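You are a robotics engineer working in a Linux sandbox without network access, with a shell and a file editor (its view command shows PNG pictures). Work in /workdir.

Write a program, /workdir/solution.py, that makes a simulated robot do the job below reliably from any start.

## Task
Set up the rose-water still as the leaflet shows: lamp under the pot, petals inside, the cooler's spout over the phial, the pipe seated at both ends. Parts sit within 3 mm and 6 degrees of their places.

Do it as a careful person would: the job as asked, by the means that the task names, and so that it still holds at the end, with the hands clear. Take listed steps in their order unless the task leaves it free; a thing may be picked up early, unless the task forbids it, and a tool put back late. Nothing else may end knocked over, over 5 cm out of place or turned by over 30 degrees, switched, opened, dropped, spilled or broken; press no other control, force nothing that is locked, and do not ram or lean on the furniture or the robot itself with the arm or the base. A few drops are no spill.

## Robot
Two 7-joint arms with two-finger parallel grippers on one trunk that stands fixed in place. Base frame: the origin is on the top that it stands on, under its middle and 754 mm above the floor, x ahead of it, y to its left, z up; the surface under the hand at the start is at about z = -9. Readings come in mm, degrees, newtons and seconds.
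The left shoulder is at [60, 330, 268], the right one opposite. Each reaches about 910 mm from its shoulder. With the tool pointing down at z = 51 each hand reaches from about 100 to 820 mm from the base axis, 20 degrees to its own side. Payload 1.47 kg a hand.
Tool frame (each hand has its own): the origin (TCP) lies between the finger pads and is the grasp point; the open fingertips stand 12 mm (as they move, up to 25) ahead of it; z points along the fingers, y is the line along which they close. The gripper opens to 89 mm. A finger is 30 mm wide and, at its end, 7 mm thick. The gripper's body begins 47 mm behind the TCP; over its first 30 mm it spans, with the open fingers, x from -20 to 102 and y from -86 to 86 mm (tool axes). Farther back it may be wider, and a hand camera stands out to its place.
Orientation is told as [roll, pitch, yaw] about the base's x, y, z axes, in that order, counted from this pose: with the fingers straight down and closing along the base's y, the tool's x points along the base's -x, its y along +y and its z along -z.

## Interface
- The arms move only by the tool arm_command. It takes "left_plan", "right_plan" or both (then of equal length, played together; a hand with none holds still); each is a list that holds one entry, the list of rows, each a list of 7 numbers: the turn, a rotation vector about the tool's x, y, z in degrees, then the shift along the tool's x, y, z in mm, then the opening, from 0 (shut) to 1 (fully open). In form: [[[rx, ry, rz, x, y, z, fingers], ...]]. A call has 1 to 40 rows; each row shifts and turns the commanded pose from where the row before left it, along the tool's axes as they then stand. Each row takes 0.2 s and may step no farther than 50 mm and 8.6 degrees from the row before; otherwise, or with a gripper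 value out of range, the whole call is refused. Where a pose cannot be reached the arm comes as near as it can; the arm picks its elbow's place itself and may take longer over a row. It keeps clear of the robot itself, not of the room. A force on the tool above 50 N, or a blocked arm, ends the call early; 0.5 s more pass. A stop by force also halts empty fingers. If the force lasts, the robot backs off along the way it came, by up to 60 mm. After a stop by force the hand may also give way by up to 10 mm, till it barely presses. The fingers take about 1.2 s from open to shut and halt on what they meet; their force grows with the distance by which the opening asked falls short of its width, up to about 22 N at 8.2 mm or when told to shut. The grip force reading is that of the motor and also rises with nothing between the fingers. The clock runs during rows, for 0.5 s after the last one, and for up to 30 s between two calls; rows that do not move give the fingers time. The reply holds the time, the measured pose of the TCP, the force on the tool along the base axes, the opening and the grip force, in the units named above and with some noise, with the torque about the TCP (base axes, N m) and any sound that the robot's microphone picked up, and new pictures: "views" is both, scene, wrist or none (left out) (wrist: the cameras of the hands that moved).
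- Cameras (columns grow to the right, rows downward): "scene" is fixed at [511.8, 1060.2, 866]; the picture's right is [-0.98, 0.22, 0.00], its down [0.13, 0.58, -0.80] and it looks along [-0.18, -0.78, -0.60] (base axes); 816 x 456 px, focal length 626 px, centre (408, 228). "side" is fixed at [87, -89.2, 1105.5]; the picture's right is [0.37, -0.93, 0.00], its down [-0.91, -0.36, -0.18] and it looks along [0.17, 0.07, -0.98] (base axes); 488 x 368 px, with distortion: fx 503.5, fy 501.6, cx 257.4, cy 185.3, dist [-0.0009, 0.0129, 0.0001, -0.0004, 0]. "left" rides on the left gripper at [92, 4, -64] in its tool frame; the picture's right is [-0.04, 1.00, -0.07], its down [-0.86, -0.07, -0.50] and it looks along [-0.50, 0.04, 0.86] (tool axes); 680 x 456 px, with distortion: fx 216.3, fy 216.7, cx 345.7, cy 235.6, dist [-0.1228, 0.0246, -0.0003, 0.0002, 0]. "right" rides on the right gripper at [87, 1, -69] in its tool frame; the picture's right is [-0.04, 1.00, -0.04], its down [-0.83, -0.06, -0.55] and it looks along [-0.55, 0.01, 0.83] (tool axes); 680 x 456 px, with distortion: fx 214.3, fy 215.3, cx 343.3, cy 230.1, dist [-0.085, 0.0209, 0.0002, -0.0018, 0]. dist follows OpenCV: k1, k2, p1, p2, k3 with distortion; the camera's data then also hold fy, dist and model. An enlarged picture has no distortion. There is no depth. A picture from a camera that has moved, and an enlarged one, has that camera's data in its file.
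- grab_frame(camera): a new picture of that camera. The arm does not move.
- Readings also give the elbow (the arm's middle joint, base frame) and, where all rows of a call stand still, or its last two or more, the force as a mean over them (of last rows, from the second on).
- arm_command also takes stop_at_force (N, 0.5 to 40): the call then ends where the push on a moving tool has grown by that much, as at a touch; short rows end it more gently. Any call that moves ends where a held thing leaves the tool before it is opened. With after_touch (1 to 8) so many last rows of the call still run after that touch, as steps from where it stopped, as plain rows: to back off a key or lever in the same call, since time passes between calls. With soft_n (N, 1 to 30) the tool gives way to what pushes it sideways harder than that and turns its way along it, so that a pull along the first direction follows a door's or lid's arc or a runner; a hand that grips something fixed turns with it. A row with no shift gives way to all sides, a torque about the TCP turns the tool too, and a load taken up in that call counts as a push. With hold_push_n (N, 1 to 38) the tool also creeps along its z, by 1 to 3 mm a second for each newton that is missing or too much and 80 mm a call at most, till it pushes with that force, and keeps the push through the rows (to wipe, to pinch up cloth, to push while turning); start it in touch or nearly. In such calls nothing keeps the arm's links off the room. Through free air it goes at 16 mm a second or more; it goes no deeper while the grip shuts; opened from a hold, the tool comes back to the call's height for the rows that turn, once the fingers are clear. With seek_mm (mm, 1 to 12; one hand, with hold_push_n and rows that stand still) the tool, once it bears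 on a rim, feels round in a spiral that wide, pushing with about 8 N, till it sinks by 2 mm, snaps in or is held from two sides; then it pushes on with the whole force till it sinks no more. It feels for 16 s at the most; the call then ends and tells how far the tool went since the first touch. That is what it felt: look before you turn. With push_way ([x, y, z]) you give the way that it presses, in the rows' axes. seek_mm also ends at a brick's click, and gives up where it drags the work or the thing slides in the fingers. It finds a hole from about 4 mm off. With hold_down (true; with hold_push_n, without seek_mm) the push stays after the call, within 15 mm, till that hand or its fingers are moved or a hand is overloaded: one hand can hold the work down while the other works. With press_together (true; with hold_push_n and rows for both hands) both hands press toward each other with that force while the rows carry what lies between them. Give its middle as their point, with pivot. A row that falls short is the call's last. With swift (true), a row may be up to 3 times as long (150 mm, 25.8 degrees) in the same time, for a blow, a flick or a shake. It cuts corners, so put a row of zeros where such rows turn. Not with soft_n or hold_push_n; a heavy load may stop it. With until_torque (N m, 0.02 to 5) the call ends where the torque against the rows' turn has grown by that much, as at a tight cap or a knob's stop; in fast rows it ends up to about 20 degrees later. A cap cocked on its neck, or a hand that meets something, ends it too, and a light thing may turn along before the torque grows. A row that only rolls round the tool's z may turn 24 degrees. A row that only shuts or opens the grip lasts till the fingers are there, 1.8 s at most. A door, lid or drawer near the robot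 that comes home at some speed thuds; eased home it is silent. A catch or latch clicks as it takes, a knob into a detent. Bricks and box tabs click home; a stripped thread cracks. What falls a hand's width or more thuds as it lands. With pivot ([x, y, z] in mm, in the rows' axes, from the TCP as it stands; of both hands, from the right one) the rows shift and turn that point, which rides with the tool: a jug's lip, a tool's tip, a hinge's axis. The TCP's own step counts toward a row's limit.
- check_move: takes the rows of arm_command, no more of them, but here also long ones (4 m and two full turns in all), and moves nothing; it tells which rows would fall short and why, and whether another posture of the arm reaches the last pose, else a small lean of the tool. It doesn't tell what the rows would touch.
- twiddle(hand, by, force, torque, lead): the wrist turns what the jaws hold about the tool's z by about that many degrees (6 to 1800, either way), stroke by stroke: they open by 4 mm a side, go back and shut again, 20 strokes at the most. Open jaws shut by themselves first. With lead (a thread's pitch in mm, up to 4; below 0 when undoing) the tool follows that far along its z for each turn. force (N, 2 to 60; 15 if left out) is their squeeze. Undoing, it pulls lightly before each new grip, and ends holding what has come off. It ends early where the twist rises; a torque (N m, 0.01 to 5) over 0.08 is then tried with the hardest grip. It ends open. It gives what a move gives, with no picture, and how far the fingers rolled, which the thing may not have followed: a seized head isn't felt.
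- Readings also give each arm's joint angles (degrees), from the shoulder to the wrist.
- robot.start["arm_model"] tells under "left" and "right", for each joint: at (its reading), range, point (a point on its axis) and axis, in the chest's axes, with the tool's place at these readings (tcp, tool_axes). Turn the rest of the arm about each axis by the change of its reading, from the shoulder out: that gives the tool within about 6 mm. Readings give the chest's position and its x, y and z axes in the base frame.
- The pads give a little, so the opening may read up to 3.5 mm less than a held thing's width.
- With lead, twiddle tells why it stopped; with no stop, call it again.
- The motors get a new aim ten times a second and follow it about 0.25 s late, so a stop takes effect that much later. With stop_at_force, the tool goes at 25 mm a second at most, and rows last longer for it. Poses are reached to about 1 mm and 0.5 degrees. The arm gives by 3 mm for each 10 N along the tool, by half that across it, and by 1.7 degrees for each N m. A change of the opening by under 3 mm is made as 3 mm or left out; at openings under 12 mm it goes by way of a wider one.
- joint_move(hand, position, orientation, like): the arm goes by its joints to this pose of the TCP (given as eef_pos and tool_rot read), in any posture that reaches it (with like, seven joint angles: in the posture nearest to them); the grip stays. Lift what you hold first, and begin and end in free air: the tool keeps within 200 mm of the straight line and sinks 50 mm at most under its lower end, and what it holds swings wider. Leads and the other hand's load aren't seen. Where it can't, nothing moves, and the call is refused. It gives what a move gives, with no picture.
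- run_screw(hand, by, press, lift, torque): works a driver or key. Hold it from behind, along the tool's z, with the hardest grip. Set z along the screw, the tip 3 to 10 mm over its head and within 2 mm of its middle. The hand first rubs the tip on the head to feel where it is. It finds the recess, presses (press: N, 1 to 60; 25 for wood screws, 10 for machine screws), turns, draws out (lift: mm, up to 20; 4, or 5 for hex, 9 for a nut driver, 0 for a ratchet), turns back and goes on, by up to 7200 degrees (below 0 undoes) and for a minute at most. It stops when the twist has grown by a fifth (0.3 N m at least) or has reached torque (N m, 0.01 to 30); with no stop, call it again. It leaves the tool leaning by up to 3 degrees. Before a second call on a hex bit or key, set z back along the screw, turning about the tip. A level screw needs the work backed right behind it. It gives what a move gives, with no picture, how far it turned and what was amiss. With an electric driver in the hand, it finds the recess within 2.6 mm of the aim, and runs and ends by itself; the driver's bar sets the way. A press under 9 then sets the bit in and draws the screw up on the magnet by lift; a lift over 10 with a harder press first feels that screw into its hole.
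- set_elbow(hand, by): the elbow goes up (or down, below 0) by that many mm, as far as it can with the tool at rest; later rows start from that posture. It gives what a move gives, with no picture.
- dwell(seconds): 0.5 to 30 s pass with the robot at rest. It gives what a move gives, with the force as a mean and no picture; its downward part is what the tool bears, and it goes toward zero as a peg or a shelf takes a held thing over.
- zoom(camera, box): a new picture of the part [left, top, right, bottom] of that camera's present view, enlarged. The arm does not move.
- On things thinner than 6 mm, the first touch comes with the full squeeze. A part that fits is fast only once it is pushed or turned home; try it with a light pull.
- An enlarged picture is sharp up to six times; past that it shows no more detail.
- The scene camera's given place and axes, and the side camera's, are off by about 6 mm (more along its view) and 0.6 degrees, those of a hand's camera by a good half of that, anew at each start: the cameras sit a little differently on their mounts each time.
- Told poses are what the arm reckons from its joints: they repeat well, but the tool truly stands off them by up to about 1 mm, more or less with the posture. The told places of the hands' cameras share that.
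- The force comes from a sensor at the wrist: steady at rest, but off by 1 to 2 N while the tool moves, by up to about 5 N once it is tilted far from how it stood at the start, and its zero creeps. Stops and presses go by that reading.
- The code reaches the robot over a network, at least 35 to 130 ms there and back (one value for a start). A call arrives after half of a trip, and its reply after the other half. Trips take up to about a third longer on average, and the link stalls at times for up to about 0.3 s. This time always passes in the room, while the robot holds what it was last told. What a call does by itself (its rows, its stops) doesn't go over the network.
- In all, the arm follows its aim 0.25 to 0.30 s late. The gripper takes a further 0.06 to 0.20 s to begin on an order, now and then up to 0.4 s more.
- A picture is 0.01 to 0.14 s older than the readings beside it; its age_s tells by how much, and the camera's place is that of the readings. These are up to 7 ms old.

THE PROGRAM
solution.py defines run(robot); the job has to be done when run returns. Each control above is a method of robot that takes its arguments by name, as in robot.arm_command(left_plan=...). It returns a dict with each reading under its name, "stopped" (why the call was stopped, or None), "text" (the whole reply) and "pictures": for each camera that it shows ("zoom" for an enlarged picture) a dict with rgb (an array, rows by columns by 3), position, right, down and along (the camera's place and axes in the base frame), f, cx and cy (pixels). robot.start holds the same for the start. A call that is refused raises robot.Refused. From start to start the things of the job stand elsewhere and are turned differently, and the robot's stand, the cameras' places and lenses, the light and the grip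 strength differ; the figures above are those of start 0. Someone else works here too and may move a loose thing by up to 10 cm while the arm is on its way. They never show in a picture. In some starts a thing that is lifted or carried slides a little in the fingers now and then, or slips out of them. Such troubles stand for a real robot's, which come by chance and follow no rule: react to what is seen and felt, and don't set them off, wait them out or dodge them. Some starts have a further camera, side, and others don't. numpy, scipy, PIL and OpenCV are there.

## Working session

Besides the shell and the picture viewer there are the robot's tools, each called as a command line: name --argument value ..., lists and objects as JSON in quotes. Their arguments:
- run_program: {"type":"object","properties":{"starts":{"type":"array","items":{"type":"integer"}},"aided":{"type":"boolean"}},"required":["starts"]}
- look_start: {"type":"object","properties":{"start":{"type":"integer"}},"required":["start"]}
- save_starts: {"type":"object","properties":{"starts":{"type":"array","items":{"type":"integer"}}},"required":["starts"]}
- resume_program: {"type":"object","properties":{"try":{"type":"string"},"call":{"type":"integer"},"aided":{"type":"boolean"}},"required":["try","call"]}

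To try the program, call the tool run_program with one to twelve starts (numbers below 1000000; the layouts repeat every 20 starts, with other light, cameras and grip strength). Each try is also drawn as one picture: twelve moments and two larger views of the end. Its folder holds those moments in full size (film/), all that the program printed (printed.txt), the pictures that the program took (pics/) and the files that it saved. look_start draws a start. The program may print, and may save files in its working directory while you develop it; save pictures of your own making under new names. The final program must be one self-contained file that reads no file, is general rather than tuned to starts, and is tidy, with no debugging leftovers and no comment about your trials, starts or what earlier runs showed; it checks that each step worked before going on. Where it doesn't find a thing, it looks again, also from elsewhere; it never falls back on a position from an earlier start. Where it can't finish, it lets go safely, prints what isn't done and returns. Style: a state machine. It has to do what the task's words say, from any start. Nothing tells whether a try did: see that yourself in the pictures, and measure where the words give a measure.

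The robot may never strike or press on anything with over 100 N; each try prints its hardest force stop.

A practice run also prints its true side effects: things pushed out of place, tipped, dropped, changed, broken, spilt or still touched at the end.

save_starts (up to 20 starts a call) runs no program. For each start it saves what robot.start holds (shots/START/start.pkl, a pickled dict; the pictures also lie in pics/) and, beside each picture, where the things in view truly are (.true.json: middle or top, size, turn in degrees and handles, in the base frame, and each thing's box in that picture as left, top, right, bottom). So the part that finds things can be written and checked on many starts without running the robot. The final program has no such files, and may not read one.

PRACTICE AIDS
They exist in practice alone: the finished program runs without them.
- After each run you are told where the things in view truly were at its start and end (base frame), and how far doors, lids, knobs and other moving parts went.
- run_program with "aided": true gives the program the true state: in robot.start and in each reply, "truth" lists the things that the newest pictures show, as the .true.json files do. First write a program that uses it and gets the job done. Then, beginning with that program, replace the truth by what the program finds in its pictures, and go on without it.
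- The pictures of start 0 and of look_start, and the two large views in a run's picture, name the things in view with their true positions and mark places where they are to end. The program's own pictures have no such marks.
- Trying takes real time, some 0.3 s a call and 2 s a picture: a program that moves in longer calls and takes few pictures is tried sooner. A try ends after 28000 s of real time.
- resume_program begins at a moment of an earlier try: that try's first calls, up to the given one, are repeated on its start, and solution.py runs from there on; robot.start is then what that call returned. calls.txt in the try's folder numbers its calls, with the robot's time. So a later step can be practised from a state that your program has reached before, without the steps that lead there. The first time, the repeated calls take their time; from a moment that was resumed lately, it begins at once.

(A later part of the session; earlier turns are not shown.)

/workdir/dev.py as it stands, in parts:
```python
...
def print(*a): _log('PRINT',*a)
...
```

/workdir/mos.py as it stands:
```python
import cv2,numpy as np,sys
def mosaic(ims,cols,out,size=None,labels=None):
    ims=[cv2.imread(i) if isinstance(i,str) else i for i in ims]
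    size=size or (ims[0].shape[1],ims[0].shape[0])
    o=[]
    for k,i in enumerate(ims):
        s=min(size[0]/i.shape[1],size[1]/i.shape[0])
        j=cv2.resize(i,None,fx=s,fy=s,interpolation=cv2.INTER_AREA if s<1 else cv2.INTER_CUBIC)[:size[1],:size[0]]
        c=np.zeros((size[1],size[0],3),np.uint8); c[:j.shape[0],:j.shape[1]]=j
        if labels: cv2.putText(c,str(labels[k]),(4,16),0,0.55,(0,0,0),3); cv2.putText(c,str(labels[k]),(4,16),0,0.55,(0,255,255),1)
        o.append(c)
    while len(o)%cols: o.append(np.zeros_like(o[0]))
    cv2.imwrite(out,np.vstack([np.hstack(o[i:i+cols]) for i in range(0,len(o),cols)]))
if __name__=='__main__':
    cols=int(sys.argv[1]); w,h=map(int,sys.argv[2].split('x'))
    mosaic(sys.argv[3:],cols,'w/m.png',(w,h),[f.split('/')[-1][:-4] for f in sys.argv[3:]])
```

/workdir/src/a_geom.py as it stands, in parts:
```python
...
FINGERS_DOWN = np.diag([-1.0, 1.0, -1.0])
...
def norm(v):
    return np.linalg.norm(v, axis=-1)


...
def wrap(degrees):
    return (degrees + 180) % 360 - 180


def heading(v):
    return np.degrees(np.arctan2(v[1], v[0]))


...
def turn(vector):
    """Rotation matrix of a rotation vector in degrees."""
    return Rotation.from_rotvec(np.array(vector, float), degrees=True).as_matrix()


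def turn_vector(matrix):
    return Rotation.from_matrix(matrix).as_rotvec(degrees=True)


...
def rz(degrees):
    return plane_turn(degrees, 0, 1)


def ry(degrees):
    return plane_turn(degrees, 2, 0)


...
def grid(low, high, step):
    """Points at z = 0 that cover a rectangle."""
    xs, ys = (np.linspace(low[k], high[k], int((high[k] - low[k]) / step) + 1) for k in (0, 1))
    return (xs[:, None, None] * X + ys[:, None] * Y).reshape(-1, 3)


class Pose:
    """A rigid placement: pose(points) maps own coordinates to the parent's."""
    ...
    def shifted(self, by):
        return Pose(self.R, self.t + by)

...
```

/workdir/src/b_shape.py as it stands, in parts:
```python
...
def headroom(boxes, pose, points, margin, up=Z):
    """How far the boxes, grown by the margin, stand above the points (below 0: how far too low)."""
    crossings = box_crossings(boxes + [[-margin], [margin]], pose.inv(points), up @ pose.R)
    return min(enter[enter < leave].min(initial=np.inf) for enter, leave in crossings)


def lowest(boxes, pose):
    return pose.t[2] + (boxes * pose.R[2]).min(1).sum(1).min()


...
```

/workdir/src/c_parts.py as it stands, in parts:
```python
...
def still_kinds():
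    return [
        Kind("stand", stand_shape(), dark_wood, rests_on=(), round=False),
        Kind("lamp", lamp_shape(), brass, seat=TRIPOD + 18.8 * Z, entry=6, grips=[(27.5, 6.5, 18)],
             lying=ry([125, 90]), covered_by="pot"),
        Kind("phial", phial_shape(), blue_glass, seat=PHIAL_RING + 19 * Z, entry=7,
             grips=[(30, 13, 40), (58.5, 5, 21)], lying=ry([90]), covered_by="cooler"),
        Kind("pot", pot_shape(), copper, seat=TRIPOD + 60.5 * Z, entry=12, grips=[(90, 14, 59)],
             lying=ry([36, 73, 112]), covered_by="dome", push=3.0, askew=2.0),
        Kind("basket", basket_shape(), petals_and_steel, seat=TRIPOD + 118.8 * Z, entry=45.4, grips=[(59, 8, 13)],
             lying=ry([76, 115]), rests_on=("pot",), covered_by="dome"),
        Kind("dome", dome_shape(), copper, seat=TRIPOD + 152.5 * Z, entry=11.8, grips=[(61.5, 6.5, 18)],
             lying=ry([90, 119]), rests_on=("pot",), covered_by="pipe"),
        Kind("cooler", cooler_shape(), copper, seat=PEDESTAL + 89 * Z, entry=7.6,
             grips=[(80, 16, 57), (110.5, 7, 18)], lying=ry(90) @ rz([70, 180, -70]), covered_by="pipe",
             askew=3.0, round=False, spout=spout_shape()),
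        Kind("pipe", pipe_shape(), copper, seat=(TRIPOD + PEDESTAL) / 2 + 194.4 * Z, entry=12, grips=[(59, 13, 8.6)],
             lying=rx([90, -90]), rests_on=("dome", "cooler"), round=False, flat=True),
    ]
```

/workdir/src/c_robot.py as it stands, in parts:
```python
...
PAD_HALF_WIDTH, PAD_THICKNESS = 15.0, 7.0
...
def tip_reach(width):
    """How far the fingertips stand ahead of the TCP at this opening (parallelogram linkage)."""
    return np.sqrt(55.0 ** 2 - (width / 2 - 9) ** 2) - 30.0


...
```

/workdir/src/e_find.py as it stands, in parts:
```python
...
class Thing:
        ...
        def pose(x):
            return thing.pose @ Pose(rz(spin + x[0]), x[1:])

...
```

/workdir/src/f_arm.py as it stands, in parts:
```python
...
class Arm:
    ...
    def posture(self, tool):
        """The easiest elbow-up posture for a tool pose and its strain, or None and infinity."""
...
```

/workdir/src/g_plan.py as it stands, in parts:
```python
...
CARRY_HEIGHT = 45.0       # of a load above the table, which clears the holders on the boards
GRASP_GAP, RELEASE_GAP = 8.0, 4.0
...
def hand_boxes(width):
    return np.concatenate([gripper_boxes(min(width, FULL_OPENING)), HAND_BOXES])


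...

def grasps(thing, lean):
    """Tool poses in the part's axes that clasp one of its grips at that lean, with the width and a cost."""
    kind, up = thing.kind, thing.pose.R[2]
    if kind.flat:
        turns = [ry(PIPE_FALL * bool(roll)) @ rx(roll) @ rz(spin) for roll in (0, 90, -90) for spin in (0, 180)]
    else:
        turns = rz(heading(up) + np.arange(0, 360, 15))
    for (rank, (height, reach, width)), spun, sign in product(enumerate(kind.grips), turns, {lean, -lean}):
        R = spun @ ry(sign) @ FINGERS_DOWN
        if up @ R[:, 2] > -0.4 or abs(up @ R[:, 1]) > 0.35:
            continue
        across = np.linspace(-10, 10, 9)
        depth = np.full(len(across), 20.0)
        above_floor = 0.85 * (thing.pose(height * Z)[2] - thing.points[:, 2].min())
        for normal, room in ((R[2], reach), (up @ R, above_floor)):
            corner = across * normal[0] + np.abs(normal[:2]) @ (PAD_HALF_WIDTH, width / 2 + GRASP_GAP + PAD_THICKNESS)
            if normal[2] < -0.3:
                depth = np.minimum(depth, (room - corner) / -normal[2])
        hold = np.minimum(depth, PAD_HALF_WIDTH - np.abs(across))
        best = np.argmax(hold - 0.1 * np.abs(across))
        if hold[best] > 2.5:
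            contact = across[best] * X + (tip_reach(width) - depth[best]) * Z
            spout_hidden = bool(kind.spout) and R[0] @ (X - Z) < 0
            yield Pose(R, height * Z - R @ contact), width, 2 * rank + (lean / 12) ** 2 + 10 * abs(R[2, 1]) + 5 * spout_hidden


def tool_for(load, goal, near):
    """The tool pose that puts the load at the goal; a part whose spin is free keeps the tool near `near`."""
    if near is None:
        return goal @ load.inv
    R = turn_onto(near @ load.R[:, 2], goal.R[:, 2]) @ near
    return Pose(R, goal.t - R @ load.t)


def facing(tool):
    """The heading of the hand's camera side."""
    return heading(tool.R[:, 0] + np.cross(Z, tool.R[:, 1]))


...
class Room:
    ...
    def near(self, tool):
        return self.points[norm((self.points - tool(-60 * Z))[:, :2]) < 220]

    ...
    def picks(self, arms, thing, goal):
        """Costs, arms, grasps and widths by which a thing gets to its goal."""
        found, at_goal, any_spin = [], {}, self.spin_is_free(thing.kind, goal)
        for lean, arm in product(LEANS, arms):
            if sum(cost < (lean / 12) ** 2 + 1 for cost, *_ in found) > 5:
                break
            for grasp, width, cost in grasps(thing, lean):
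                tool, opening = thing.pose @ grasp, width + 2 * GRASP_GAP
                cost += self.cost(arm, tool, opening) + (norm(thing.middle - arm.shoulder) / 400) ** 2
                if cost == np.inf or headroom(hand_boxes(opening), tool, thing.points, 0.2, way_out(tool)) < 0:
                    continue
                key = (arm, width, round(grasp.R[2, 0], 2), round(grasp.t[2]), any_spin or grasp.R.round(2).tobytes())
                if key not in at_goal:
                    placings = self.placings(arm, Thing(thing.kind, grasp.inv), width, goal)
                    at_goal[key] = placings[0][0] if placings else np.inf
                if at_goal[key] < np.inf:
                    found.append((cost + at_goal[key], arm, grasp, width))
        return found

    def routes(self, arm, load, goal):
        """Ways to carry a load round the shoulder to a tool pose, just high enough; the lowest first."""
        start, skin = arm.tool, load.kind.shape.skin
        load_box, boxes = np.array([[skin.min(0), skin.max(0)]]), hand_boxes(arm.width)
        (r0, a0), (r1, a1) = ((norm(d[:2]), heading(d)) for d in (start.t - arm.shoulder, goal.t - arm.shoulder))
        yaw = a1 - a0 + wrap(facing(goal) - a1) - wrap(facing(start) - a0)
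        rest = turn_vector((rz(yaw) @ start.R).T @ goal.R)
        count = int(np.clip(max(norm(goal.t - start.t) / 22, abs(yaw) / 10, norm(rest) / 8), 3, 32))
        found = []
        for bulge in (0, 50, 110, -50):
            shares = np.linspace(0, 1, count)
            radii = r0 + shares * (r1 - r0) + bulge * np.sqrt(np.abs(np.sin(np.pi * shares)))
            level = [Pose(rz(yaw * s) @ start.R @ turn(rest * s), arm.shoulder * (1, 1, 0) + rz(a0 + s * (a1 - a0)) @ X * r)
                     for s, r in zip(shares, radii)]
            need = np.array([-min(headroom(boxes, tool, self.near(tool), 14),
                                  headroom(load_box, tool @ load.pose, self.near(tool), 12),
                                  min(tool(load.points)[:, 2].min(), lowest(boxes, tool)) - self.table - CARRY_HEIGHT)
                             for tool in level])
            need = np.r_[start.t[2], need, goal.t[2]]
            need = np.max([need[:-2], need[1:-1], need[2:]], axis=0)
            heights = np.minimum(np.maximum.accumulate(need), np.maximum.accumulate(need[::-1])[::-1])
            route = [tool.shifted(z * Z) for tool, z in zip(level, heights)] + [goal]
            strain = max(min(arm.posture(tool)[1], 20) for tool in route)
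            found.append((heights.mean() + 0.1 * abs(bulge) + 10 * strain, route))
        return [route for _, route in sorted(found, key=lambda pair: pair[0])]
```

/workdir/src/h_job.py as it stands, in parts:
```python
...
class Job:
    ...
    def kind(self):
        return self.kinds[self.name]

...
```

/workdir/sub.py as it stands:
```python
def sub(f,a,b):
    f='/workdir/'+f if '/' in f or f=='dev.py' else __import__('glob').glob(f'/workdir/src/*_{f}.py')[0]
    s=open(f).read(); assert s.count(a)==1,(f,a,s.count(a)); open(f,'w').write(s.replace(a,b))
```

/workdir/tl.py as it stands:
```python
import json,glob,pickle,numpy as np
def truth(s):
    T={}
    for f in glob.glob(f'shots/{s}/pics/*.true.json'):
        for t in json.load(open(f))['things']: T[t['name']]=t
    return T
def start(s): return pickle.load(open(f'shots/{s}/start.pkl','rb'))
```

run_program --starts '[82,83,84,85]' --aided true

```text
start 82: the program ran to its end; ended at 699 s after 308 calls; force stops 0; side effects: none; picture: runs/021_start82/film.png
truly, at the start (base frame, mm): still stand middle [278.0, -35.0, 41.0], turned -174.0 degrees; spirit lamp middle [183.0, 429.0, 22.0], turned 109.0 degrees; blue phial middle [226.0, -277.0, 34.0], turned 113.0 degrees; copper still pot middle [308.0, 490.0, 49.0], turned 12.0 degrees; petal basket middle [234.0, 340.0, 35.0], turned 40.0 degrees; onion dome middle [322.0, 352.0, 36.0], turned -110.0 degrees; coil cooler middle [347.0, -149.0, 59.0], turned 106.0 degrees; swan-neck pipe middle [429.0, -221.0, 37.0], turned -87.0 degrees; pipe board middle [345.0, -226.0, 13.0], turned -87.0 degrees; still leaflet middle [583.0, 85.0, 119.0], turned -89.0 degrees
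truly, at the end (base frame, mm): still stand middle [278.0, -35.0, 41.0], turned -174.0 degrees; spirit lamp middle [357.0, -28.0, 32.0], turned 56.0 degrees; blue phial middle [158.0, -143.0, 15.0], turned 77.0 degrees; copper still pot middle [308.0, 490.0, 49.0], turned 12.0 degrees; petal basket middle [234.0, 340.0, 35.0], turned 40.0 degrees; onion dome middle [322.0, 352.0, 36.0], turned -110.0 degrees; coil cooler middle [347.0, -149.0, 59.0], turned 106.0 degrees; swan-neck pipe middle [429.0, -221.0, 37.0], turned -87.0 degrees

start 83: the program ran to its end; ended at 1004 s after 649 calls; force stops 0; side effects: none; picture: runs/021_start83/film.png
truly, at the start (base frame, mm): still stand middle [236.0, 65.0, 40.0], turned 166.0 degrees; spirit lamp middle [271.0, 514.0, 21.0], turned 85.0 degrees; blue phial middle [303.0, -276.0, 34.0], turned -158.0 degrees; copper still pot middle [379.0, 545.0, 50.0], turned -99.0 degrees; petal basket middle [293.0, 316.0, 35.0], turned -156.0 degrees; onion dome middle [342.0, 335.0, 36.0], turned -131.0 degrees; coil cooler middle [330.0, -179.0, 59.0], turned -65.0 degrees; swan-neck pipe middle [414.0, -182.0, 37.0], turned -84.0 degrees; still leaflet middle [587.0, 92.0, 121.0], turned -93.0 degrees; pipe board middle [327.0, -191.0, 12.0], turned -84.0 degrees; pot board middle [304.0, 420.0, -2.0], turned -91.0 degrees; small yellow t-shirt middle [567.0, 499.0, 26.0], its own corners (two of the hem, then the upper outer ends) [[646.0, 507.0, -5.0], [574.0, 495.0, -5.0], [514.0, 595.0, -5.0], [626.0, 424.0, -5.0]], the middle of its top edge [483.0, 518.0, -1.0], 20% lying open
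truly, at the end (base frame, mm): still stand middle [236.0, 65.0, 40.0], turned 166.0 degrees; spirit lamp middle [316.0, 46.0, 31.0], turned 77.0 degrees; blue phial middle [129.0, 92.0, 43.0], turned -93.0 degrees; copper still pot middle [316.0, 46.0, 104.0], turned 178.0 degrees; petal basket middle [315.0, 47.0, 142.0], turned 102.0 degrees; onion dome middle [233.0, 171.0, 18.0], turned 92.0 degrees; coil cooler middle [330.0, -179.0, 59.0], turned -65.0 degrees; swan-neck pipe middle [414.0, -182.0, 37.0], turned -84.0 degrees

start 84: the program ran to its end; ended at 533 s after 492 calls; force stops 0; side effects: none; picture: runs/021_start84/film.png
truly, at the start (base frame, mm): still stand middle [327.0, 74.0, 39.0], turned 161.0 degrees; spirit lamp middle [262.0, 478.0, 20.0], turned -94.0 degrees; blue phial middle [189.0, -321.0, 24.0], turned 85.0 degrees; copper still pot middle [451.0, 488.0, 51.0], turned -117.0 degrees; petal basket middle [314.0, 382.0, 33.0], turned 59.0 degrees; onion dome middle [340.0, 288.0, 34.0], turned -65.0 degrees; coil cooler middle [316.0, -150.0, 57.0], turned -171.0 degrees; swan-neck pipe middle [423.0, -211.0, 35.0], turned -88.0 degrees; still leaflet middle [617.0, 66.0, 125.0], turned -93.0 degrees; pipe board middle [338.0, -213.0, 11.0], turned -88.0 degrees; pot board middle [352.0, 389.0, -3.0], turned -91.0 degrees; small yellow t-shirt middle [622.0, 452.0, 25.0], its own corners (two of the hem, then the upper outer ends) [[702.0, 454.0, -5.0], [629.0, 448.0, -5.0], [577.0, 552.0, -6.0], [675.0, 373.0, -6.0]], the middle of its top edge [540.0, 477.0, -2.0], 20% lying open
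truly, at the end (base frame, mm): still stand middle [327.0, 74.0, 39.0], turned 161.0 degrees; spirit lamp middle [404.0, 49.0, 29.0], turned 168.0 degrees; blue phial middle [430.0, 208.0, 12.0], turned 72.0 degrees; copper still pot middle [451.0, 488.0, 51.0], turned -117.0 degrees; petal basket middle [314.0, 382.0, 33.0], turned 59.0 degrees; onion dome middle [340.0, 288.0, 34.0], turned -65.0 degrees; coil cooler middle [316.0, -150.0, 57.0], turned -171.0 degrees; swan-neck pipe middle [423.0, -211.0, 35.0], turned -88.0 degrees

start 85: the program ran to its end; ended at 856 s after 575 calls; force stops 0; side effects: none; picture: runs/021_start85/film.png
truly, at the start (base frame, mm): still stand middle [321.0, 4.0, 37.0], turned 156.0 degrees; spirit lamp middle [219.0, 417.0, 19.0], turned -142.0 degrees; blue phial middle [303.0, -307.0, 31.0], turned 60.0 degrees; copper still pot middle [440.0, 415.0, 50.0], turned 90.0 degrees; petal basket middle [246.0, 295.0, 32.0], turned -144.0 degrees; onion dome middle [362.0, 282.0, 33.0], turned -11.0 degrees; coil cooler middle [332.0, -204.0, 56.0], turned -26.0 degrees; swan-neck pipe middle [398.0, -238.0, 34.0], turned -98.0 degrees; pipe board middle [314.0, -226.0, 10.0], turned -98.0 degrees; still leaflet middle [613.0, 38.0, 116.0], turned -90.0 degrees; pot board middle [361.0, 378.0, -3.0], turned -96.0 degrees
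truly, at the end (base frame, mm): still stand middle [321.0, 4.0, 37.0], turned 156.0 degrees; spirit lamp middle [394.0, -30.0, 28.0], turned 98.0 degrees; blue phial middle [225.0, 47.0, 40.0], turned -169.0 degrees; copper still pot middle [394.0, -29.0, 99.0], turned -10.0 degrees; petal basket middle [394.0, -30.0, 135.0], turned 135.0 degrees; onion dome middle [511.0, 224.0, 17.0], turned 172.0 degrees; coil cooler middle [332.0, -204.0, 56.0], turned -26.0 degrees; swan-neck pipe middle [398.0, -238.0, 34.0], turned -98.0 degrees
```

```bash
cd /workdir && cat > rep2.sh <<'E'
#!/bin/bash
cd /workdir; for d in runs/$1*; do echo "## $d"; grep -E "^PRINT|VERDICT|CRASH|Error|TRUTH.*tilt ([4-9]|[0-9][0-9]+) " $d/log.txt | grep -v -E "is set up" | sed -E 's/^PRINT //; s/TRUTH [a-z -]* \[[^]]*\] ->//; s/ size.*//; s/\.0//g' | cut -c1-${3:-110} | uniq -c | sed 's/^ *1 //' | head -${2:-24}; done
E
chmod +x rep2.sh; ./rep2.sh 021
```

```text
## runs/021_start82
lamp: DROPPED
phial: DROPPED
   [158, -143, 15] yaw 77 tilt 90
      9 phial: no hand can take it where it is
Not done, not in place: phial, pot, basket, dome, cooler, pipe.
VERDICT lamp:1.4/0 phial:102.6/90 pot:522/8 basket:400.7/0 dome:403.8/0 cooler:186.9/80 pipe:288.7/87 BAD t=69
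## runs/021_start83
lamp: DROPPED
phial: DROPPED
pot: DROPPED
basket: DROPPED
   [187, 268, 20] yaw -162 tilt 76
basket: it is no longer where it was
   [420, 191, 20] yaw 145 tilt 76
dome: DROPPED
   [233, 171, 18] yaw 92 tilt 110
dome: it is no longer where it was
      8 dome: no hand can take it where it is
Not done, not in place: dome, cooler, pipe.
VERDICT lamp:1.8/0 phial:1.2/0 pot:1.6/2 basket:2.8/2 dome:217.9/110 cooler:314.7/129 pipe:342.1/110 BAD t=100
## runs/021_start84
lamp: DROPPED
phial: DROPPED
   [242, -50, 12] yaw -1 tilt 90
   [241, -61, 12] yaw -2 tilt 90
   [421, 210, 12] yaw 72 tilt 90
   [430, 209, 12] yaw 72 tilt 90
      9 phial: the hand does not get to a free place
Not done, not in place: phial, pot, basket, dome, cooler, pipe.
VERDICT lamp:0.8/0 phial:229.3/90 pot:445.1/0 basket:361.2/0 dome:283.3/0 cooler:261.5/28 pipe:339.8/111 BAD t
## runs/021_start85
lamp: DROPPED
lamp: the move was stopped in row 6 (left hand): the held thing left the tool; the commanded pose is now the m
phial: DROPPED
pot: DROPPED
basket: DROPPED
dome: DROPPED
   [511, 224, 17] yaw 172 tilt 111
dome: it is no longer where it was
      8 dome: no hand can take it where it is
Not done, not in place: dome, cooler, pipe.
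VERDICT lamp:1.4/0 phial:0.8/0 pot:1.4/1 basket:1.3/1 dome:316.4/111 cooler:255.7/178 pipe:298/106 BAD t=855.8
```

```bash
cd /workdir && export OMP_NUM_THREADS=1 && ls runs/021_start82/film | tail -4; python3 - <<'E'
from lib import *
ims=[]
for s in (82,83,84,85):
    f=sorted(glob.glob(f'runs/021_start{s}/film/*'))
    ims.append(cv2.resize(cv2.imread(f[-1]),(800,450),interpolation=cv2.INTER_AREA))
mosaic(ims,2,'w/m.png',labels=['82','83','84','85'])
E
awk '/DROP phial/{f=1} f' runs/021_start84/log.txt | grep -v -E "swing|search|fit.* (stand|lamp|pot|dome|basket|cooler|pipe)|seated" | cut -c1-160 | awk '/== APPROACH/{f=1} f' | head -60
```

```text
08_351s.png
09_466s.png
10_642s.png
11_699s.png
== APPROACH phial t=267.1 real=314
  follow l 2 -> [220.1 -24.1  92.2] err [0.83 0.19 0.06] 0.1d w 26.0 F [0.2 0.3 1.3] 
== GRASP phial t=281.6 real=324
  follow l 2 -> [219.9 -24.2  92.1] err [ 0.34  0.02 -0.06] 0.1d w 36.0 F [0.1 0.3 1.2] 
  fit#57 phial 1 q 0.76 dx [ 1.87 -2.32 -3.25 -1.05  0.08 -1.56]  at [241.45 -82.13   8.42] tilt 90.0 
  fit#58 phial 1 q 0.98 dx [ 1.97 -0.72 -1.14 -0.32  0.01 -0.5 ]  at [242.12 -80.54  10.14] tilt 89.3 
  follow l 2 -> [239.4 -25.2  24.6] err [ 0.28 -0.12 -0.33] 0.3d w 36.0 F [0.1 0.4 1. ] 
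  fit#59 phial 1 q 0.96 dx [-0.19 -1.44 -0.05 -0.52  0.01 -0.42]  at [241.71 -81.98  10.38] tilt 89.8 
  follow l 2 -> [238.4 -27.2  24.3] err [-0.72 -0.84 -0.36] 0.3d w 36.0 F [0.  0.5 1.1] 
  TRUTH blue phial [242.0, -50.0, 12.0] -> [241.0, -61.0, 12.0] yaw -2.0 tilt 90 size [38.0, 38.0, 62.0]
  follow l 2 -> [238.5 -27.1  24.4] err [-0.36 -0.44 -0.13] 0.2d w 20.4 F [-0.1  1.   1.8] 
  follow l 1 -> [238.3 -27.   49.2] err [-0.2  0.1 -0.2] 0.0d w 20.4 F [0.2 0.4 0.4] 
  fit#60 phial 1 q 0.34 dx [ 0.19  0.08  0.43 -0.    0.18  0.67]  at [-54.7    0.44  14.83] tilt 90.0 
  fit#61 phial 1 q 0.95 dx [-9.67 -0.25 -0.05 -0.    0.71 -0.68]  at [-64.57   0.85  14.64] tilt 90.5 
== PUT_DOWN phial t=292.5 real=336
  follow l 1 -> [238.6 -26.7  45.3] err [0.3  0.3  0.16] 0.0d w 20.4 F [0.2 0.3 0.4] 
  follow l 1 -> [238.3 -26.7  24.2] err [0.   0.3  7.06] 0.0d w 20.4 F [0.2 0.6 1.2] stopped in row 16 (left hand): the force on the tool changed by as much as 
  follow l 2 -> [238.3 -26.7  24.2] err [0. 0. 0.] 0.0d w 29.2 F [0.2 0.5 1. ] 
  follow l 1 -> [232.7 -26.6  43.1] err [-0.49 -0.02 -0.44] 0.0d w 29.2 F [0.1 0.4 0.9] 
  follow l 1 -> [220.7 -26.4  87.4] err [-0.51 -0.06  0.79] 0.1d w 29.2 F [0.  0.4 1. ] 
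== INSPECT phial t=301.7 real=345
  follow l 2 -> [220.9 -26.  242.8] err [0.2 0.4 0.8] 0.0d w 29.2 F [0.  0.4 0.9] 
== CHOOSE phial t=311.9 real=353
== LOCATE phial t=311.9 real=353
  fit#64 phial 2 q 0.80 dx [-1.44  1.75  0.05 -1.15  0.02 -1.42] [ 0.   -0.24  0.31 -0.04] at [239.3  -89.49  10.48] tilt 90.4 
  fit#68 phial 1 q 0.80 dx [-0.08  0.11 -0.83  1.21 -0.02 -0.2 ]  at [239.12 -89.37   9.01] tilt 89.2 
== APPROACH phial t=319.0 real=363
  follow r 2 -> [240.6 -48.   92.3] err [-0.01 -0.05 -0.31] 0.1d w 8.0 F [ 0.  -0.3  1.1] 
== GRASP phial t=343.4 real=387
  follow r 2 -> [240.6 -48.   92.4] err [-0.   -0.03 -0.1 ] 0.1d w 53.6 F [ 0.  -0.5  1.2] 
  fit#70 phial 1 q 0.60 dx [ 1.06 -0.52 -2.69  1.54 -0.02  0.21]  at [240.48 -90.01   6.98] tilt 88.9 
  fit#72 phial 1 q 0.90 dx [-0.31 -1.44  0.56 -0.07 -0.    0.31]  at [239.17 -90.93  11.08] tilt 90.5 
  follow r 2 -> [240.5 -50.   23.1] err [ 0.26 -0.63 -0.06] 0.2d w 53.6 F [-0.4 -0.7  1. ] 
  fit#73 phial 1 q 0.91 dx [ 0.34 -0.25 -0.74  0.2  -0.   -0.3 ]  at [239.35 -91.18  10.23] tilt 90.3 
  follow r 2 -> [240.5 -50.2  22.1] err [-0.14 -0.53 -0.35] 0.2d w 53.6 F [ 0.1 -1.   1. ] 
  follow r 2 -> [240.4 -50.2  22.1] err [-0.19 -0.35 -0.23] 0.1d w 37.2 F [-0.1 -1.1  1.3] 
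  follow r 1 -> [240.7 -50.3  47.9] err [ 0.3 -0.1  0.8] 0.0d w 37.2 F [-0.1 -1.1  0.4] 
  fit#74 phial 1 q 0.84 dx [ 0.62  0.15  0.16 -0.    0.08  0.16]  at [29.93  0.05 31.16] tilt 120.1 
  fit#75 phial 1 q 0.84 dx [ 0.63  0.15  0.15 -0.    0.09  0.16]  at [29.94  0.05 31.14] tilt 120.1 
== SET_ASIDE phial t=354.8 real=398
  follow r 14 -> [410.6 212.9  68.7] err [ 1.02 -0.81  1.02] 0.2d w 37.2 F [-0.2 -0.8  0.6] 
== PUT_DOWN phial t=359.4 real=404
  follow r 1 -> [411.4 212.6  43.4] err [ 0.8  -0.3   0.72] 0.0d w 37.2 F [-0.4 -0.5  0.8] 
  follow r 1 -> [410.6 213.3  21.5] err [0.   0.4  6.82] 0.1d w 37.2 F [-0.4 -0.7  1.7] stopped in row 18 (right hand): the force on the tool changed by as much
  follow r 2 -> [411.2 212.2  21.2] err [ 0.6 -1.1 -0.3] 0.0d w 46.4 F [-0.1 -0.5  1.1] 
  TRUTH blue phial [241.0, -61.0, 12.0] -> [421.0, 210.0, 12.0] yaw 72.0 tilt 90 size [38.0, 38.0, 62.0]
  follow r 1 -> [411.5 212.1  40.5] err [ 0.3 -0.1 -0.7] 0.1d w 46.4 F [-0.3 -0.5  0.9] 
  follow r 1 -> [411.9 211.4  85.8] err [ 0.4 -0.7  0.3] 0.1d w 46.4 F [ 0.  -0.3  1.2] 
== INSPECT phial t=370.0 real=413
  follow r 2 -> [410.7 211.5 242.6] err [-1.2  0.1  0.6] 0.1d w 46.4 F [-0.3 -0.5  1. ] 
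== CHOOSE phial t=379.4 real=421
== LOCATE phial t=379.4 real=421
  fit#78 phial 2 q 0.87 dx [-1.84  1.84  0.03  0.42  1.23  0.29] [ 0.   -1.53 -0.02 -0.1 ] at [448.88 201.     9.07] tilt 89.3 
  fit#79 phial 1 q 0.59 dx [ 1.64  1.01 -2.35 -0.53 -1.02  1.5 ]  at [450.68 202.74   7.27] tilt 90.4 
== APPROACH phial t=386.4 real=427
  follow l 2 -> [389.1 199.1  89.6] err [-0.38  1.01 -0.21] 0.2d w 29.2 F [0.2 0.2 1.5] 
== GRASP phial t=399.7 real=437
  follow l 2 -> [389.2 199.   89.7] err [-0.15  0.56 -0.03] 0.1d w 36.4 F [0.2 0.2 1.5] 
  fit#82 phial 1 q 0.76 dx [0.45 0.01 2.07 0.21 0.07 0.66]  at [449.4  201.33  11.09] tilt 89.1 
  fit#84 phial 1 q 0.96 dx [ 1.45 -0.06  1.26 -0.01 -0.25  0.27]  at [450.37 201.07  10.46] tilt 89.5 
```

View /workdir/w/m.png

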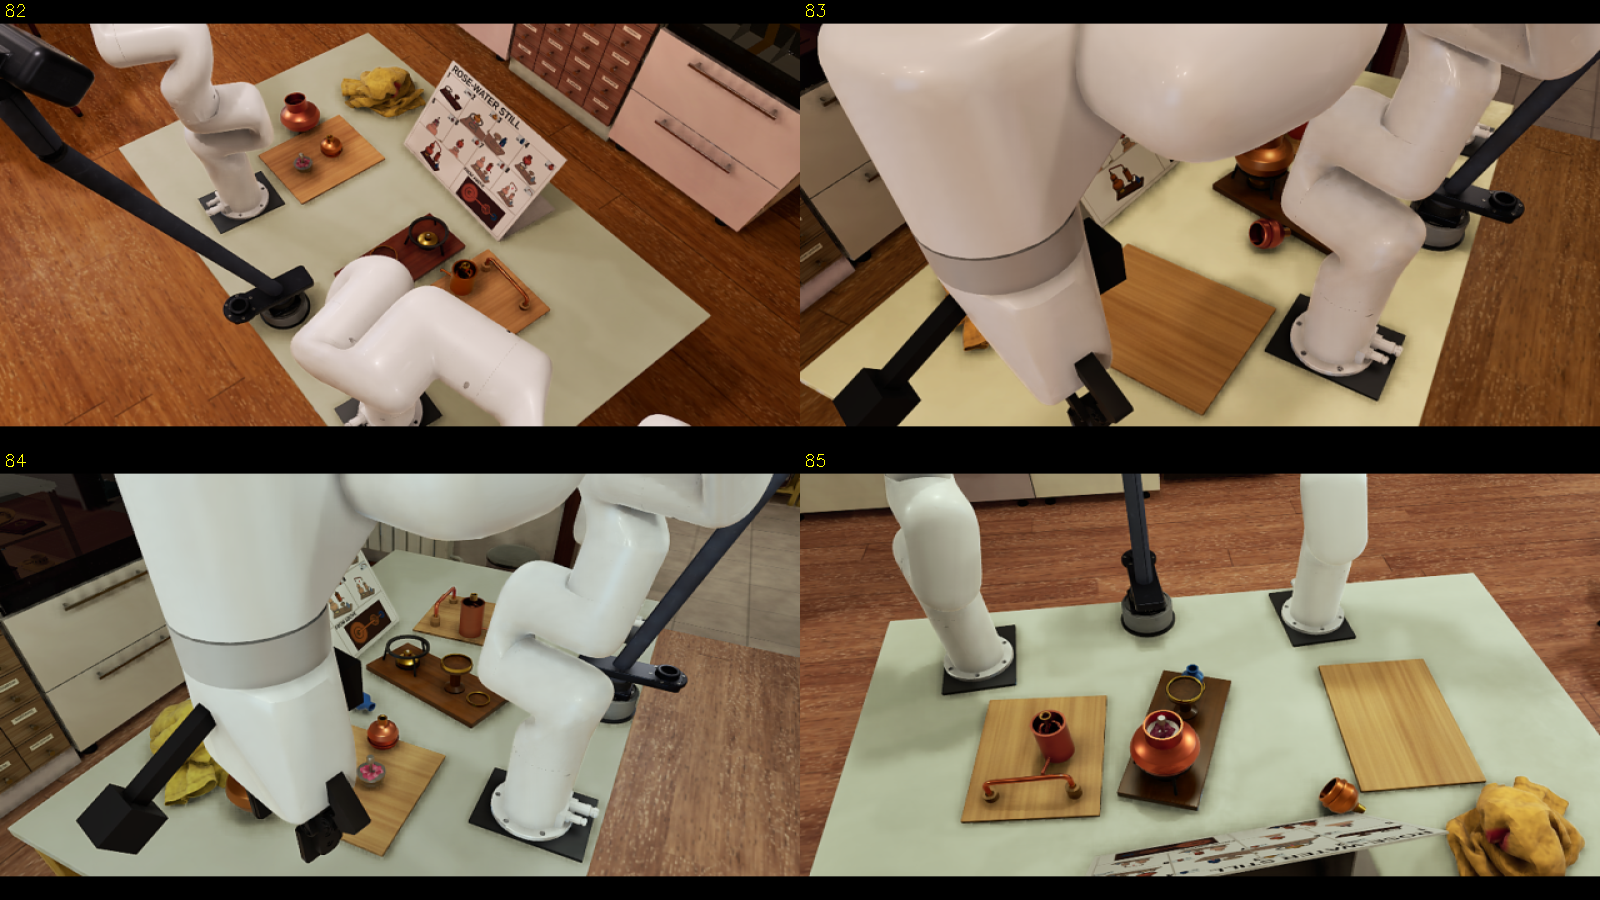

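```bash
cd /workdir && awk '/fit#84 phial/{f=1} f' runs/021_start84/log.txt | cut -c1-330 | head -24; grep "swing l" runs/021_start84/log.txt | tail -3; grep -E "fit.* (dome|phial) 2" runs/021_start8[235]/log.txt | grep -E "tilt (8|9|1[0-2])[0-9]\." | awk -F: '{a[$1]=$0} END{for(k in a) print a[k]}' | cut -c1-200
```

```text
  fit#84 phial 1 q 0.96 dx [ 1.45 -0.06  1.26 -0.01 -0.25  0.27]  at [450.37 201.07  10.46] tilt 89.5 
  follow l 2 -> [396.  215.2  25.1] err [-0.44  0.58 -0.08] 0.3d w 36.4 F [0.1 0.3 1.4] 
  fit#85 phial 1 q 0.98 dx [ 0.62  0.55  0.08 -0.12 -0.38 -0.23]  at [450.96 201.51  10.73] tilt 89.9 
  follow l 2 -> [396.7 215.6  24.9] err [-0.29  0.3  -0.17] 0.4d w 36.4 F [0.2 0.4 1.3] 
  TRUTH blue phial [421.0, 210.0, 12.0] -> [430.0, 209.0, 12.0] yaw 72.0 tilt 90 size [38.0, 38.0, 62.0]
  follow l 2 -> [396.6 215.8  24.9] err [-0.29  0.39 -0.11] 0.0d w 20.7 F [0.1 0.6 1.9] 
  follow l 1 -> [396.5 215.6  50. ] err [-0.1 -0.2  0.1] 0.0d w 20.7 F [0.1 0.4 0.8] 
  fit#86 phial 1 q 0.26 dx [ 0.28 -0.04  0.43  0.   -0.15 -0.82]  at [-55.86   0.14  14.75] tilt 89.8 
  fit#87 phial 1 q 0.95 dx [-9.04  0.26  0.45 -0.    0.47  0.1 ]  at [-65.19  -0.05  15.11] tilt 90.4 
== PUT_DOWN phial t=410.4 real=447
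  follow l 1 -> [396.4 216.4  45.2] err [-0.1  0.8 -0.4] 0.0d w 20.7 F [0.1 0.4 0.8] 
  follow l 1 -> [396.  216.   24.9] err [-0.5  0.4  7.3] 0.0d w 20.7 F [0.3 0.2 1.6] stopped in row 16 (left hand): the force on the tool changed by as much as was asked; the 
  follow l 2 -> [396.  216.   24.9] err [0. 0. 0.] 0.0d w 29.2 F [0.2 0.4 1.5] 
  follow l 1 -> [394.3 210.2  44.3] err [-0.06 -0.85  0.09] 0.0d w 29.2 F [0.2 0.5 1.4] 
  follow l 1 -> [390.4 198.8  88.1] err [-0.21 -0.27  0.35] 0.1d w 29.2 F [0.1 0.5 1.3] 
== INSPECT phial t=419.6 real=455
  follow l 2 -> [390.2 199.  242.2] err [-0.2  0.2  0.2] 0.0d w 29.2 F [0.2 0.5 1.3] 
  swing l [306.  14. 242.]  [ 45.  -6.   7. 120.   1.  75.  -1.]
  swing l [351. 207. 242.]  [ 24. -35.  -1. 147.  -0.  63.   0.]
  fit#88 stand 2 q 0.86 dx [ 0.55  0.5   0.85 -0.02 -0.1   0.07] [ 0.    0.11  0.04 -0.47] at [326.5   75.58  -8.04] tilt 0.1 yaw 161.4
  fit#89 lamp 2 q 0.86 dx [ 0.91  0.54  0.54  0.01 -0.09 -0.01] [ 0.    0.1   0.4  -0.08] at [403.71  49.87  10.34] tilt 0.2 
  seated lamp True [-0.59 -0.25  0.62] tilt 0.1 
== CHOOSE phial t=430.4 real=464
== LOCATE phial t=430.4 real=464
  swing l [393. 118. 242.]  [ 32. -13.   0. 127.   0.  68.  -0.]
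  swing l [428. 209. 242.]  [-13. -31.  28. 144.  20.  50. 164.]
  swing l [184. 710. 398.]  [-68. -14.  -4. 103.  -1.  90.   1.]
runs/021_start85/log.txt:  fit#208 dome 2 q 0.79 dx [ 0.82  0.14 -0.67 -0.07 -0.07 -0.21] [ 0.   -0.14  0.27  0.05] at [490.04 202.13  25.31] tilt 110.7 
runs/021_start83/log.txt:  fit#229 dome 2 q 0.85 dx [-3.03 -0.73 -0.7   0.1   0.25  0.06] [ 0.   -1.35 -1.54  0.25] at [249.52 196.27  26.89] tilt 110.0 
runs/021_start82/log.txt:  fit#110 phial 2 q 0.71 dx [ 0.03  0.38  1.   -0.07 -0.49 -0.12] [ 0.   -1.15 -0.42  0.07] at [ 186.76 -150.53   13.59] tilt 90.0 
```

```bash
cd /workdir && grep -B22 -m1 "does not get to a free" runs/021_start84/log.txt | cut -c1-300
```

```text
  follow l 2 -> [430.3 208.6  21.7] err [ 0.43 -0.14 -0.01] 0.2d w 37.2 F [-0.2  0.4  1.5] 
  follow l 1 -> [430.6 208.9  46.2] err [ 0.3  0.3 -0.5] 0.0d w 37.2 F [-0.3  0.5  0.6] 
  fit#97 phial 1 q 0.94 dx [ 0.1  -0.03 -0.38 -0.01 -0.08 -0.07]  at [-26.66   0.05  18.4 ] tilt 105.2 
  fit#98 phial 1 q 0.93 dx [ 0.12 -0.03 -0.39 -0.01 -0.07 -0.07]  at [-26.64   0.05  18.39] tilt 105.2 
== CARRY phial t=457.6 real=488
== SET_ASIDE phial t=457.6 real=488
  cannot follow 32 [356.35 198.43  66.6 ] left hand would fall short: row 5, 6, 7, 8, 9, 10, 11, 12, 13, 14, 15, 16, 17, 18, 19, 20 (row 5: the arm would meet the robot's body; short by 1.0 mm and 6.0 degrees; another posture of the arm reaches the last pose)
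  cannot follow 32 [356.35 198.43  66.6 ] left hand would fall short: row 5, 6, 7, 8, 9, 10, 11, 12, 13, 14, 15, 16, 17, 18, 19, 20 (row 5: joint 7 at its end (1 is at the shoulder); short by 4.0 mm and 7.0 degrees; another posture of the arm reaches the last pose)
  cannot follow 32 [356.35 198.43  66.6 ] left hand would fall short: row 5, 6, 7, 8, 9, 10, 11, 12, 13, 14, 15, 16, 17, 18, 19, 20 (row 5: joint 7 at its end (1 is at the shoulder); short by 1.0 mm and 6.0 degrees; another posture of the arm reaches the last pose)
  cannot follow 32 [356.35 198.43  66.6 ] left hand would fall short: row 5, 6, 7, 8, 9, 10, 11, 12, 13, 14, 15, 16, 17, 18, 19, 20, 32 (row 5: joint 7 at its end (1 is at the shoulder); short by 11.0 mm and 6.0 degrees; another posture of the arm reaches the last pose)
  cannot follow 32 [277.85 228.45  66.6 ] left hand would fall short: row 5, 6, 7, 8, 9, 10, 11, 12, 13, 14, 15, 16, 17, 18, 19, 20, 32 (row 5: joint 7 at its end (1 is at the shoulder); short by 1.0 mm and 6.0 degrees; another posture of the arm reaches the last pose)
  cannot follow 32 [277.85 228.45  66.6 ] left hand would fall short: row 5, 6, 7, 8, 9, 10, 11, 12, 13, 14, 15, 16, 17, 18, 19, 20, 30, 31, 32 (row 5: the arm would meet the robot's body; short by 3.0 mm and 6.0 degrees; another posture of the arm reaches the last pose)
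  cannot follow 32 [277.85 228.45  66.6 ] left hand would fall short: row 5, 6, 7, 8, 9, 10, 11, 12, 13, 14, 15, 16, 17, 18, 19, 20, 21, 22, 23, 24, 25, 26, 27, 28, 29, 30, 31, 32 (row 5: joint 7 at its end (1 is at the shoulder); short by 3.0 mm and 4.0 degrees; another posture of the arm reaches t
  cannot follow 32 [277.85 228.45  66.6 ] left hand would fall short: row 5, 6, 7, 8, 9, 10, 11, 12, 13, 14, 15, 16, 17, 18, 19, 20, 30, 32 (row 5: joint 7 at its end (1 is at the shoulder); short by 2.0 mm and 6.0 degrees; another posture of the arm reaches the last pose)
  cannot follow 16 [196.53 -60.61  66.6 ] left hand would fall short: row 6, 7, 8, 9, 10, 11, 12, 13, 14, 15, 16 (row 6: joint 7 at its end (1 is at the shoulder); short by 11.0 mm and 2.0 degrees; another posture of the arm reaches the last pose)
  cannot follow 16 [196.53 -60.61  66.6 ] left hand would fall short: row 6, 7, 8, 9, 10, 11, 12, 13, 14, 15, 16 (row 6: the arm would meet the robot's body; short by 19.0 mm and 4.0 degrees; another posture of the arm reaches the last pose)
  cannot follow 16 [196.53 -60.61  66.6 ] left hand would fall short: row 6, 7, 8, 9, 10, 11, 12, 13, 14, 15, 16 (row 6: the arm would meet the robot's body; short by 13.0 mm and 3.0 degrees; another posture of the arm reaches the last pose)
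  cannot follow 16 [196.53 -60.61  74.95] left hand would fall short: row 6, 7, 8, 9, 10, 11, 12, 13, 14, 15, 16 (row 6: the arm would meet the robot's body; short by 26.0 mm and 4.0 degrees; another posture of the arm reaches the last pose)
  cannot follow 32 [428.74 209.06  66.6 ] left hand would fall short: row 5, 6, 7, 8, 9, 10, 11, 12, 13, 14, 15, 16, 17, 18, 19, 20 (row 5: the arm would meet the robot's body; short by 2.0 mm and 7.0 degrees; another posture of the arm reaches the last pose)
  cannot follow 32 [428.74 209.06  66.6 ] left hand would fall short: row 5, 6, 7, 8, 9, 10, 11, 12, 13, 14, 15, 16, 17, 18, 19, 20 (row 5: the arm would meet the robot's body; short by 0.0 mm and 7.0 degrees; another posture of the arm reaches the last pose)
  cannot follow 32 [428.74 209.06  66.6 ] left hand would fall short: row 5, 6, 7, 8, 9, 10, 11, 12, 13, 14, 15, 16, 17, 18, 19, 20 (row 5: joint 7 at its end (1 is at the shoulder); short by 2.0 mm and 6.0 degrees; another posture of the arm reaches the last pose)
  cannot follow 32 [428.74 209.06  76.15] left hand would fall short: row 5, 6, 7, 8, 9, 10, 11, 12, 13, 14, 15, 16, 17, 18, 19, 20 (row 5: joint 7 at its end (1 is at the shoulder); short by 4.0 mm and 4.0 degrees; another posture of the arm reaches the last pose)
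PRINT phial: the hand does not get to a free place
```

```bash
cd /workdir && export OMP_NUM_THREADS=1 && grep -B12 -m1 "no hand can take" runs/021_start82/log.txt | cut -c1-250; python3 - <<'E'
from sub import sub
import re
s=open('src/g_plan.py').read()
a=s.index("    for (rank, (height, reach, width)), spun, sign"); b=s.index("def tool_for")
s=s[:a]+'''    across, depth, _ = grid((-11, 2), (11.1, 20), 1).T       # where on the pads the grip may lie
    for (rank, (height, reach, width)), spun, sign in product(enumerate(kind.grips), turns, {lean, -lean}):
        R = spun @ ry(sign) @ FINGERS_DOWN
        if up @ R[:, 2] > -0.4 or abs(up @ R[:, 1]) > 0.35:
            continue
        hold = np.minimum(depth, PAD_HALF_WIDTH - np.abs(across))
        above_floor = 0.85 * (thing.pose(height * Z)[2] - thing.points[:, 2].min())
        for normal, room in ((R[2], reach), (up @ R, above_floor)):
            corner = across * normal[0] + np.abs(normal[:2]) @ (PAD_HALF_WIDTH, width / 2 + GRASP_GAP + PAD_THICKNESS)
            hold[corner + depth * abs(normal[2]) > room] = 0
        best = np.argmax(hold - 0.1 * np.abs(across) + 0.01 * depth)
        if hold[best] > 2.5:
            contact = across[best] * X + (tip_reach(width) - depth[best]) * Z
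            spout_hidden = bool(kind.spout) and R[0] @ (X - Z) < 0
            cost = 2 * rank + lean_cost(lean) + 10 * abs(up @ R[:, 1]) * (thing.pose.tilt > 30) + 5 * spout_hidden
            yield Pose(R, height * Z - R @ contact), width, cost


'''+s[b:]
s=s.replace('''def grasps(thing, lean):''','''def lean_cost(lean):
    return min((lean / 12) ** 2, 5 + lean / 10)


def grasps(thing, lean):''').replace("cost < (lean / 12) ** 2 + 1 for","cost < lean_cost(lean) + 1 for")
a=s.index("    def routes(self")
s=s[:a]+'''    def routes(self, arm, load, goal):
        """Ways to carry a load to a tool pose, the best first; last those that turn the wrist the other way round."""
        a0, a1 = (heading(tool.t - arm.shoulder) for tool in (arm.tool, goal))
        yaw = a1 - a0 + wrap(facing(goal) - a1) - wrap(facing(arm.tool) - a0)
        for spin in [yaw] + [yaw - 360 * np.sign(yaw)] * int(abs(yaw) > 60):
            rated = [self.route(arm, load, goal, spin, bulge) for bulge in (0, 50, 110, -50)]
            yield from (route for _, route in sorted(rated, key=lambda pair: pair[0]))

    def route(self, arm, load, goal, spin, bulge):
        """The cost and the poses of an arc round the shoulder that is just high enough."""
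        start, skin = arm.tool, load.kind.shape.skin
        load_box, boxes = np.array([[skin.min(0), skin.max(0)]]), hand_boxes(arm.width)
        (r0, a0), (r1, a1) = ((norm(d[:2]), heading(d)) for d in (start.t - arm.shoulder, goal.t - arm.shoulder))
        rest = turn_vector((rz(spin) @ start.R).T @ goal.R)
        shares = np.linspace(0, 1, int(np.clip(max(norm(goal.t - start.t) / 22, abs(spin) / 10, norm(rest) / 8), 3, 32)))
        radii = r0 + shares * (r1 - r0) + bulge * np.sqrt(np.abs(np.sin(np.pi * shares)))
        level = [Pose(rz(spin * s) @ start.R @ turn(rest * s), arm.shoulder * (1, 1, 0) + rz(a0 + s * (a1 - a0)) @ X * r)
                 for s, r in zip(shares, radii)]
        need = [-min(headroom(boxes, tool, self.near(tool), 14), headroom(load_box, tool @ load.pose, self.near(tool), 12),
                     min(tool(load.points)[:, 2].min(), lowest(boxes, tool)) - self.table - CARRY_HEIGHT)
                for tool in level]
        need = np.r_[start.t[2], need, goal.t[2]]
        need = np.max([need[:-2], need[1:-1], need[2:]], axis=0)
        heights = np.minimum(np.maximum.accumulate(need), np.maximum.accumulate(need[::-1])[::-1])
        route = [tool.shifted(z * Z) for tool, z in zip(level, heights)] + [goal]
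        strain = max(min(arm.posture(tool)[1], 20) for tool in route)
        return heights.mean() + 0.1 * abs(bulge) + 10 * strain, route
'''
open('src/g_plan.py','w').write(s)
sub('parts','''grips=[(61.5, 6.5, 18)],
             lying=ry([90, 119])''','''
             grips=[(61.5, 6.5, 18), (28.4, 15, 59)], lying=ry([90, 110, 122])''')
E
sed -i 's/ *$//' src/*.py; sed -n 24,125p src/a_geom.py | grep -A5 "^def grid"; grep -n -i "board\|leaflet\|shirt" shots/3/*scene*.true.json | head -5; python3 -c "
from tl import truth
T=truth(3)
for k in T:
    if 'board' in k or 'leaf' in k: print(k,{a:T[k][a] for a in ('centre','size','yaw','tilt') if a in T[k]})"
```

```text
== CHOOSE phial t=280.2 real=331
== LOCATE phial t=280.2 real=331
  swing r [ 257. -191.  245.]  [ 37. -40.  -1. 147.  -1.  82.  -0.]
  swing r [ 136. -124.  245.]  [ 69. -47.   0. 151.   0.  83.  -1.]
  fit#50 phial 2 q 0.15 dx [ 1.84 -0.18  0.7   0.95  1.89 -0.73] [ 0.   -0.03 -0.23  0.05] at [ 204.97 -170.85   10.2 ] tilt 20.9 
  search#51 phial 1 0.27 (array([ 172.78, -130.83,   29.14]), 7.6, 0) 0.2s
  search#52 phial 1 0.34 (array([ 158.37, -139.52,   29.3 ]), 21.8, 65) 0.4s
  search#53 phial 1 0.80 (array([ 159.17, -145.55,   12.09]), 88.8, 170) 0.5s
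  fit#54 phial 1 q 0.75 dx [ 0.07  0.2  -1.33  0.05  0.49  1.05]  at [ 187.95 -149.19   10.09] tilt 88.3 
  fit#55 cooler 1 q 0.75 dx [ 3.04 -1.21  0.1   0.94  0.06  0.26]  at [ 354.41 -166.74    0.73] tilt 0.8 yaw 105.4
  fit#56 pipe 1 q 0.88 dx [ 3.15 -1.27  3.24 -0.47 -0.34  0.18]  at [ 429.5 -222.4    1.9] tilt 2.7 yaw -86.2
== APPROACH phial t=286.2 real=339
PRINT phial: no hand can take it where it is
def grid(low, high, step):
    """Points at z = 0 that cover a rectangle."""
    xs, ys = (np.linspace(low[k], high[k], int((high[k] - low[k]) / step) + 1) for k in (0, 1))
    return (xs[:, None, None] * X + ys[:, None] * Y).reshape(-1, 3)


pipe board {'centre': [327.0, -191.0, 12.0], 'size': [215.0, 264.0, 36.0], 'yaw': -84.0, 'tilt': 0}
still leaflet {'centre': [587.0, 92.0, 121.0], 'size': [401.0, 184.0, 253.0], 'yaw': -93.0, 'tilt': 0}
pot board {'centre': [304.0, 420.0, -2.0], 'size': [222.0, 284.0, 8.0], 'yaw': -91.0, 'tilt': 0}grep: shots/3/*scene*.true.json: No such file or directory
```

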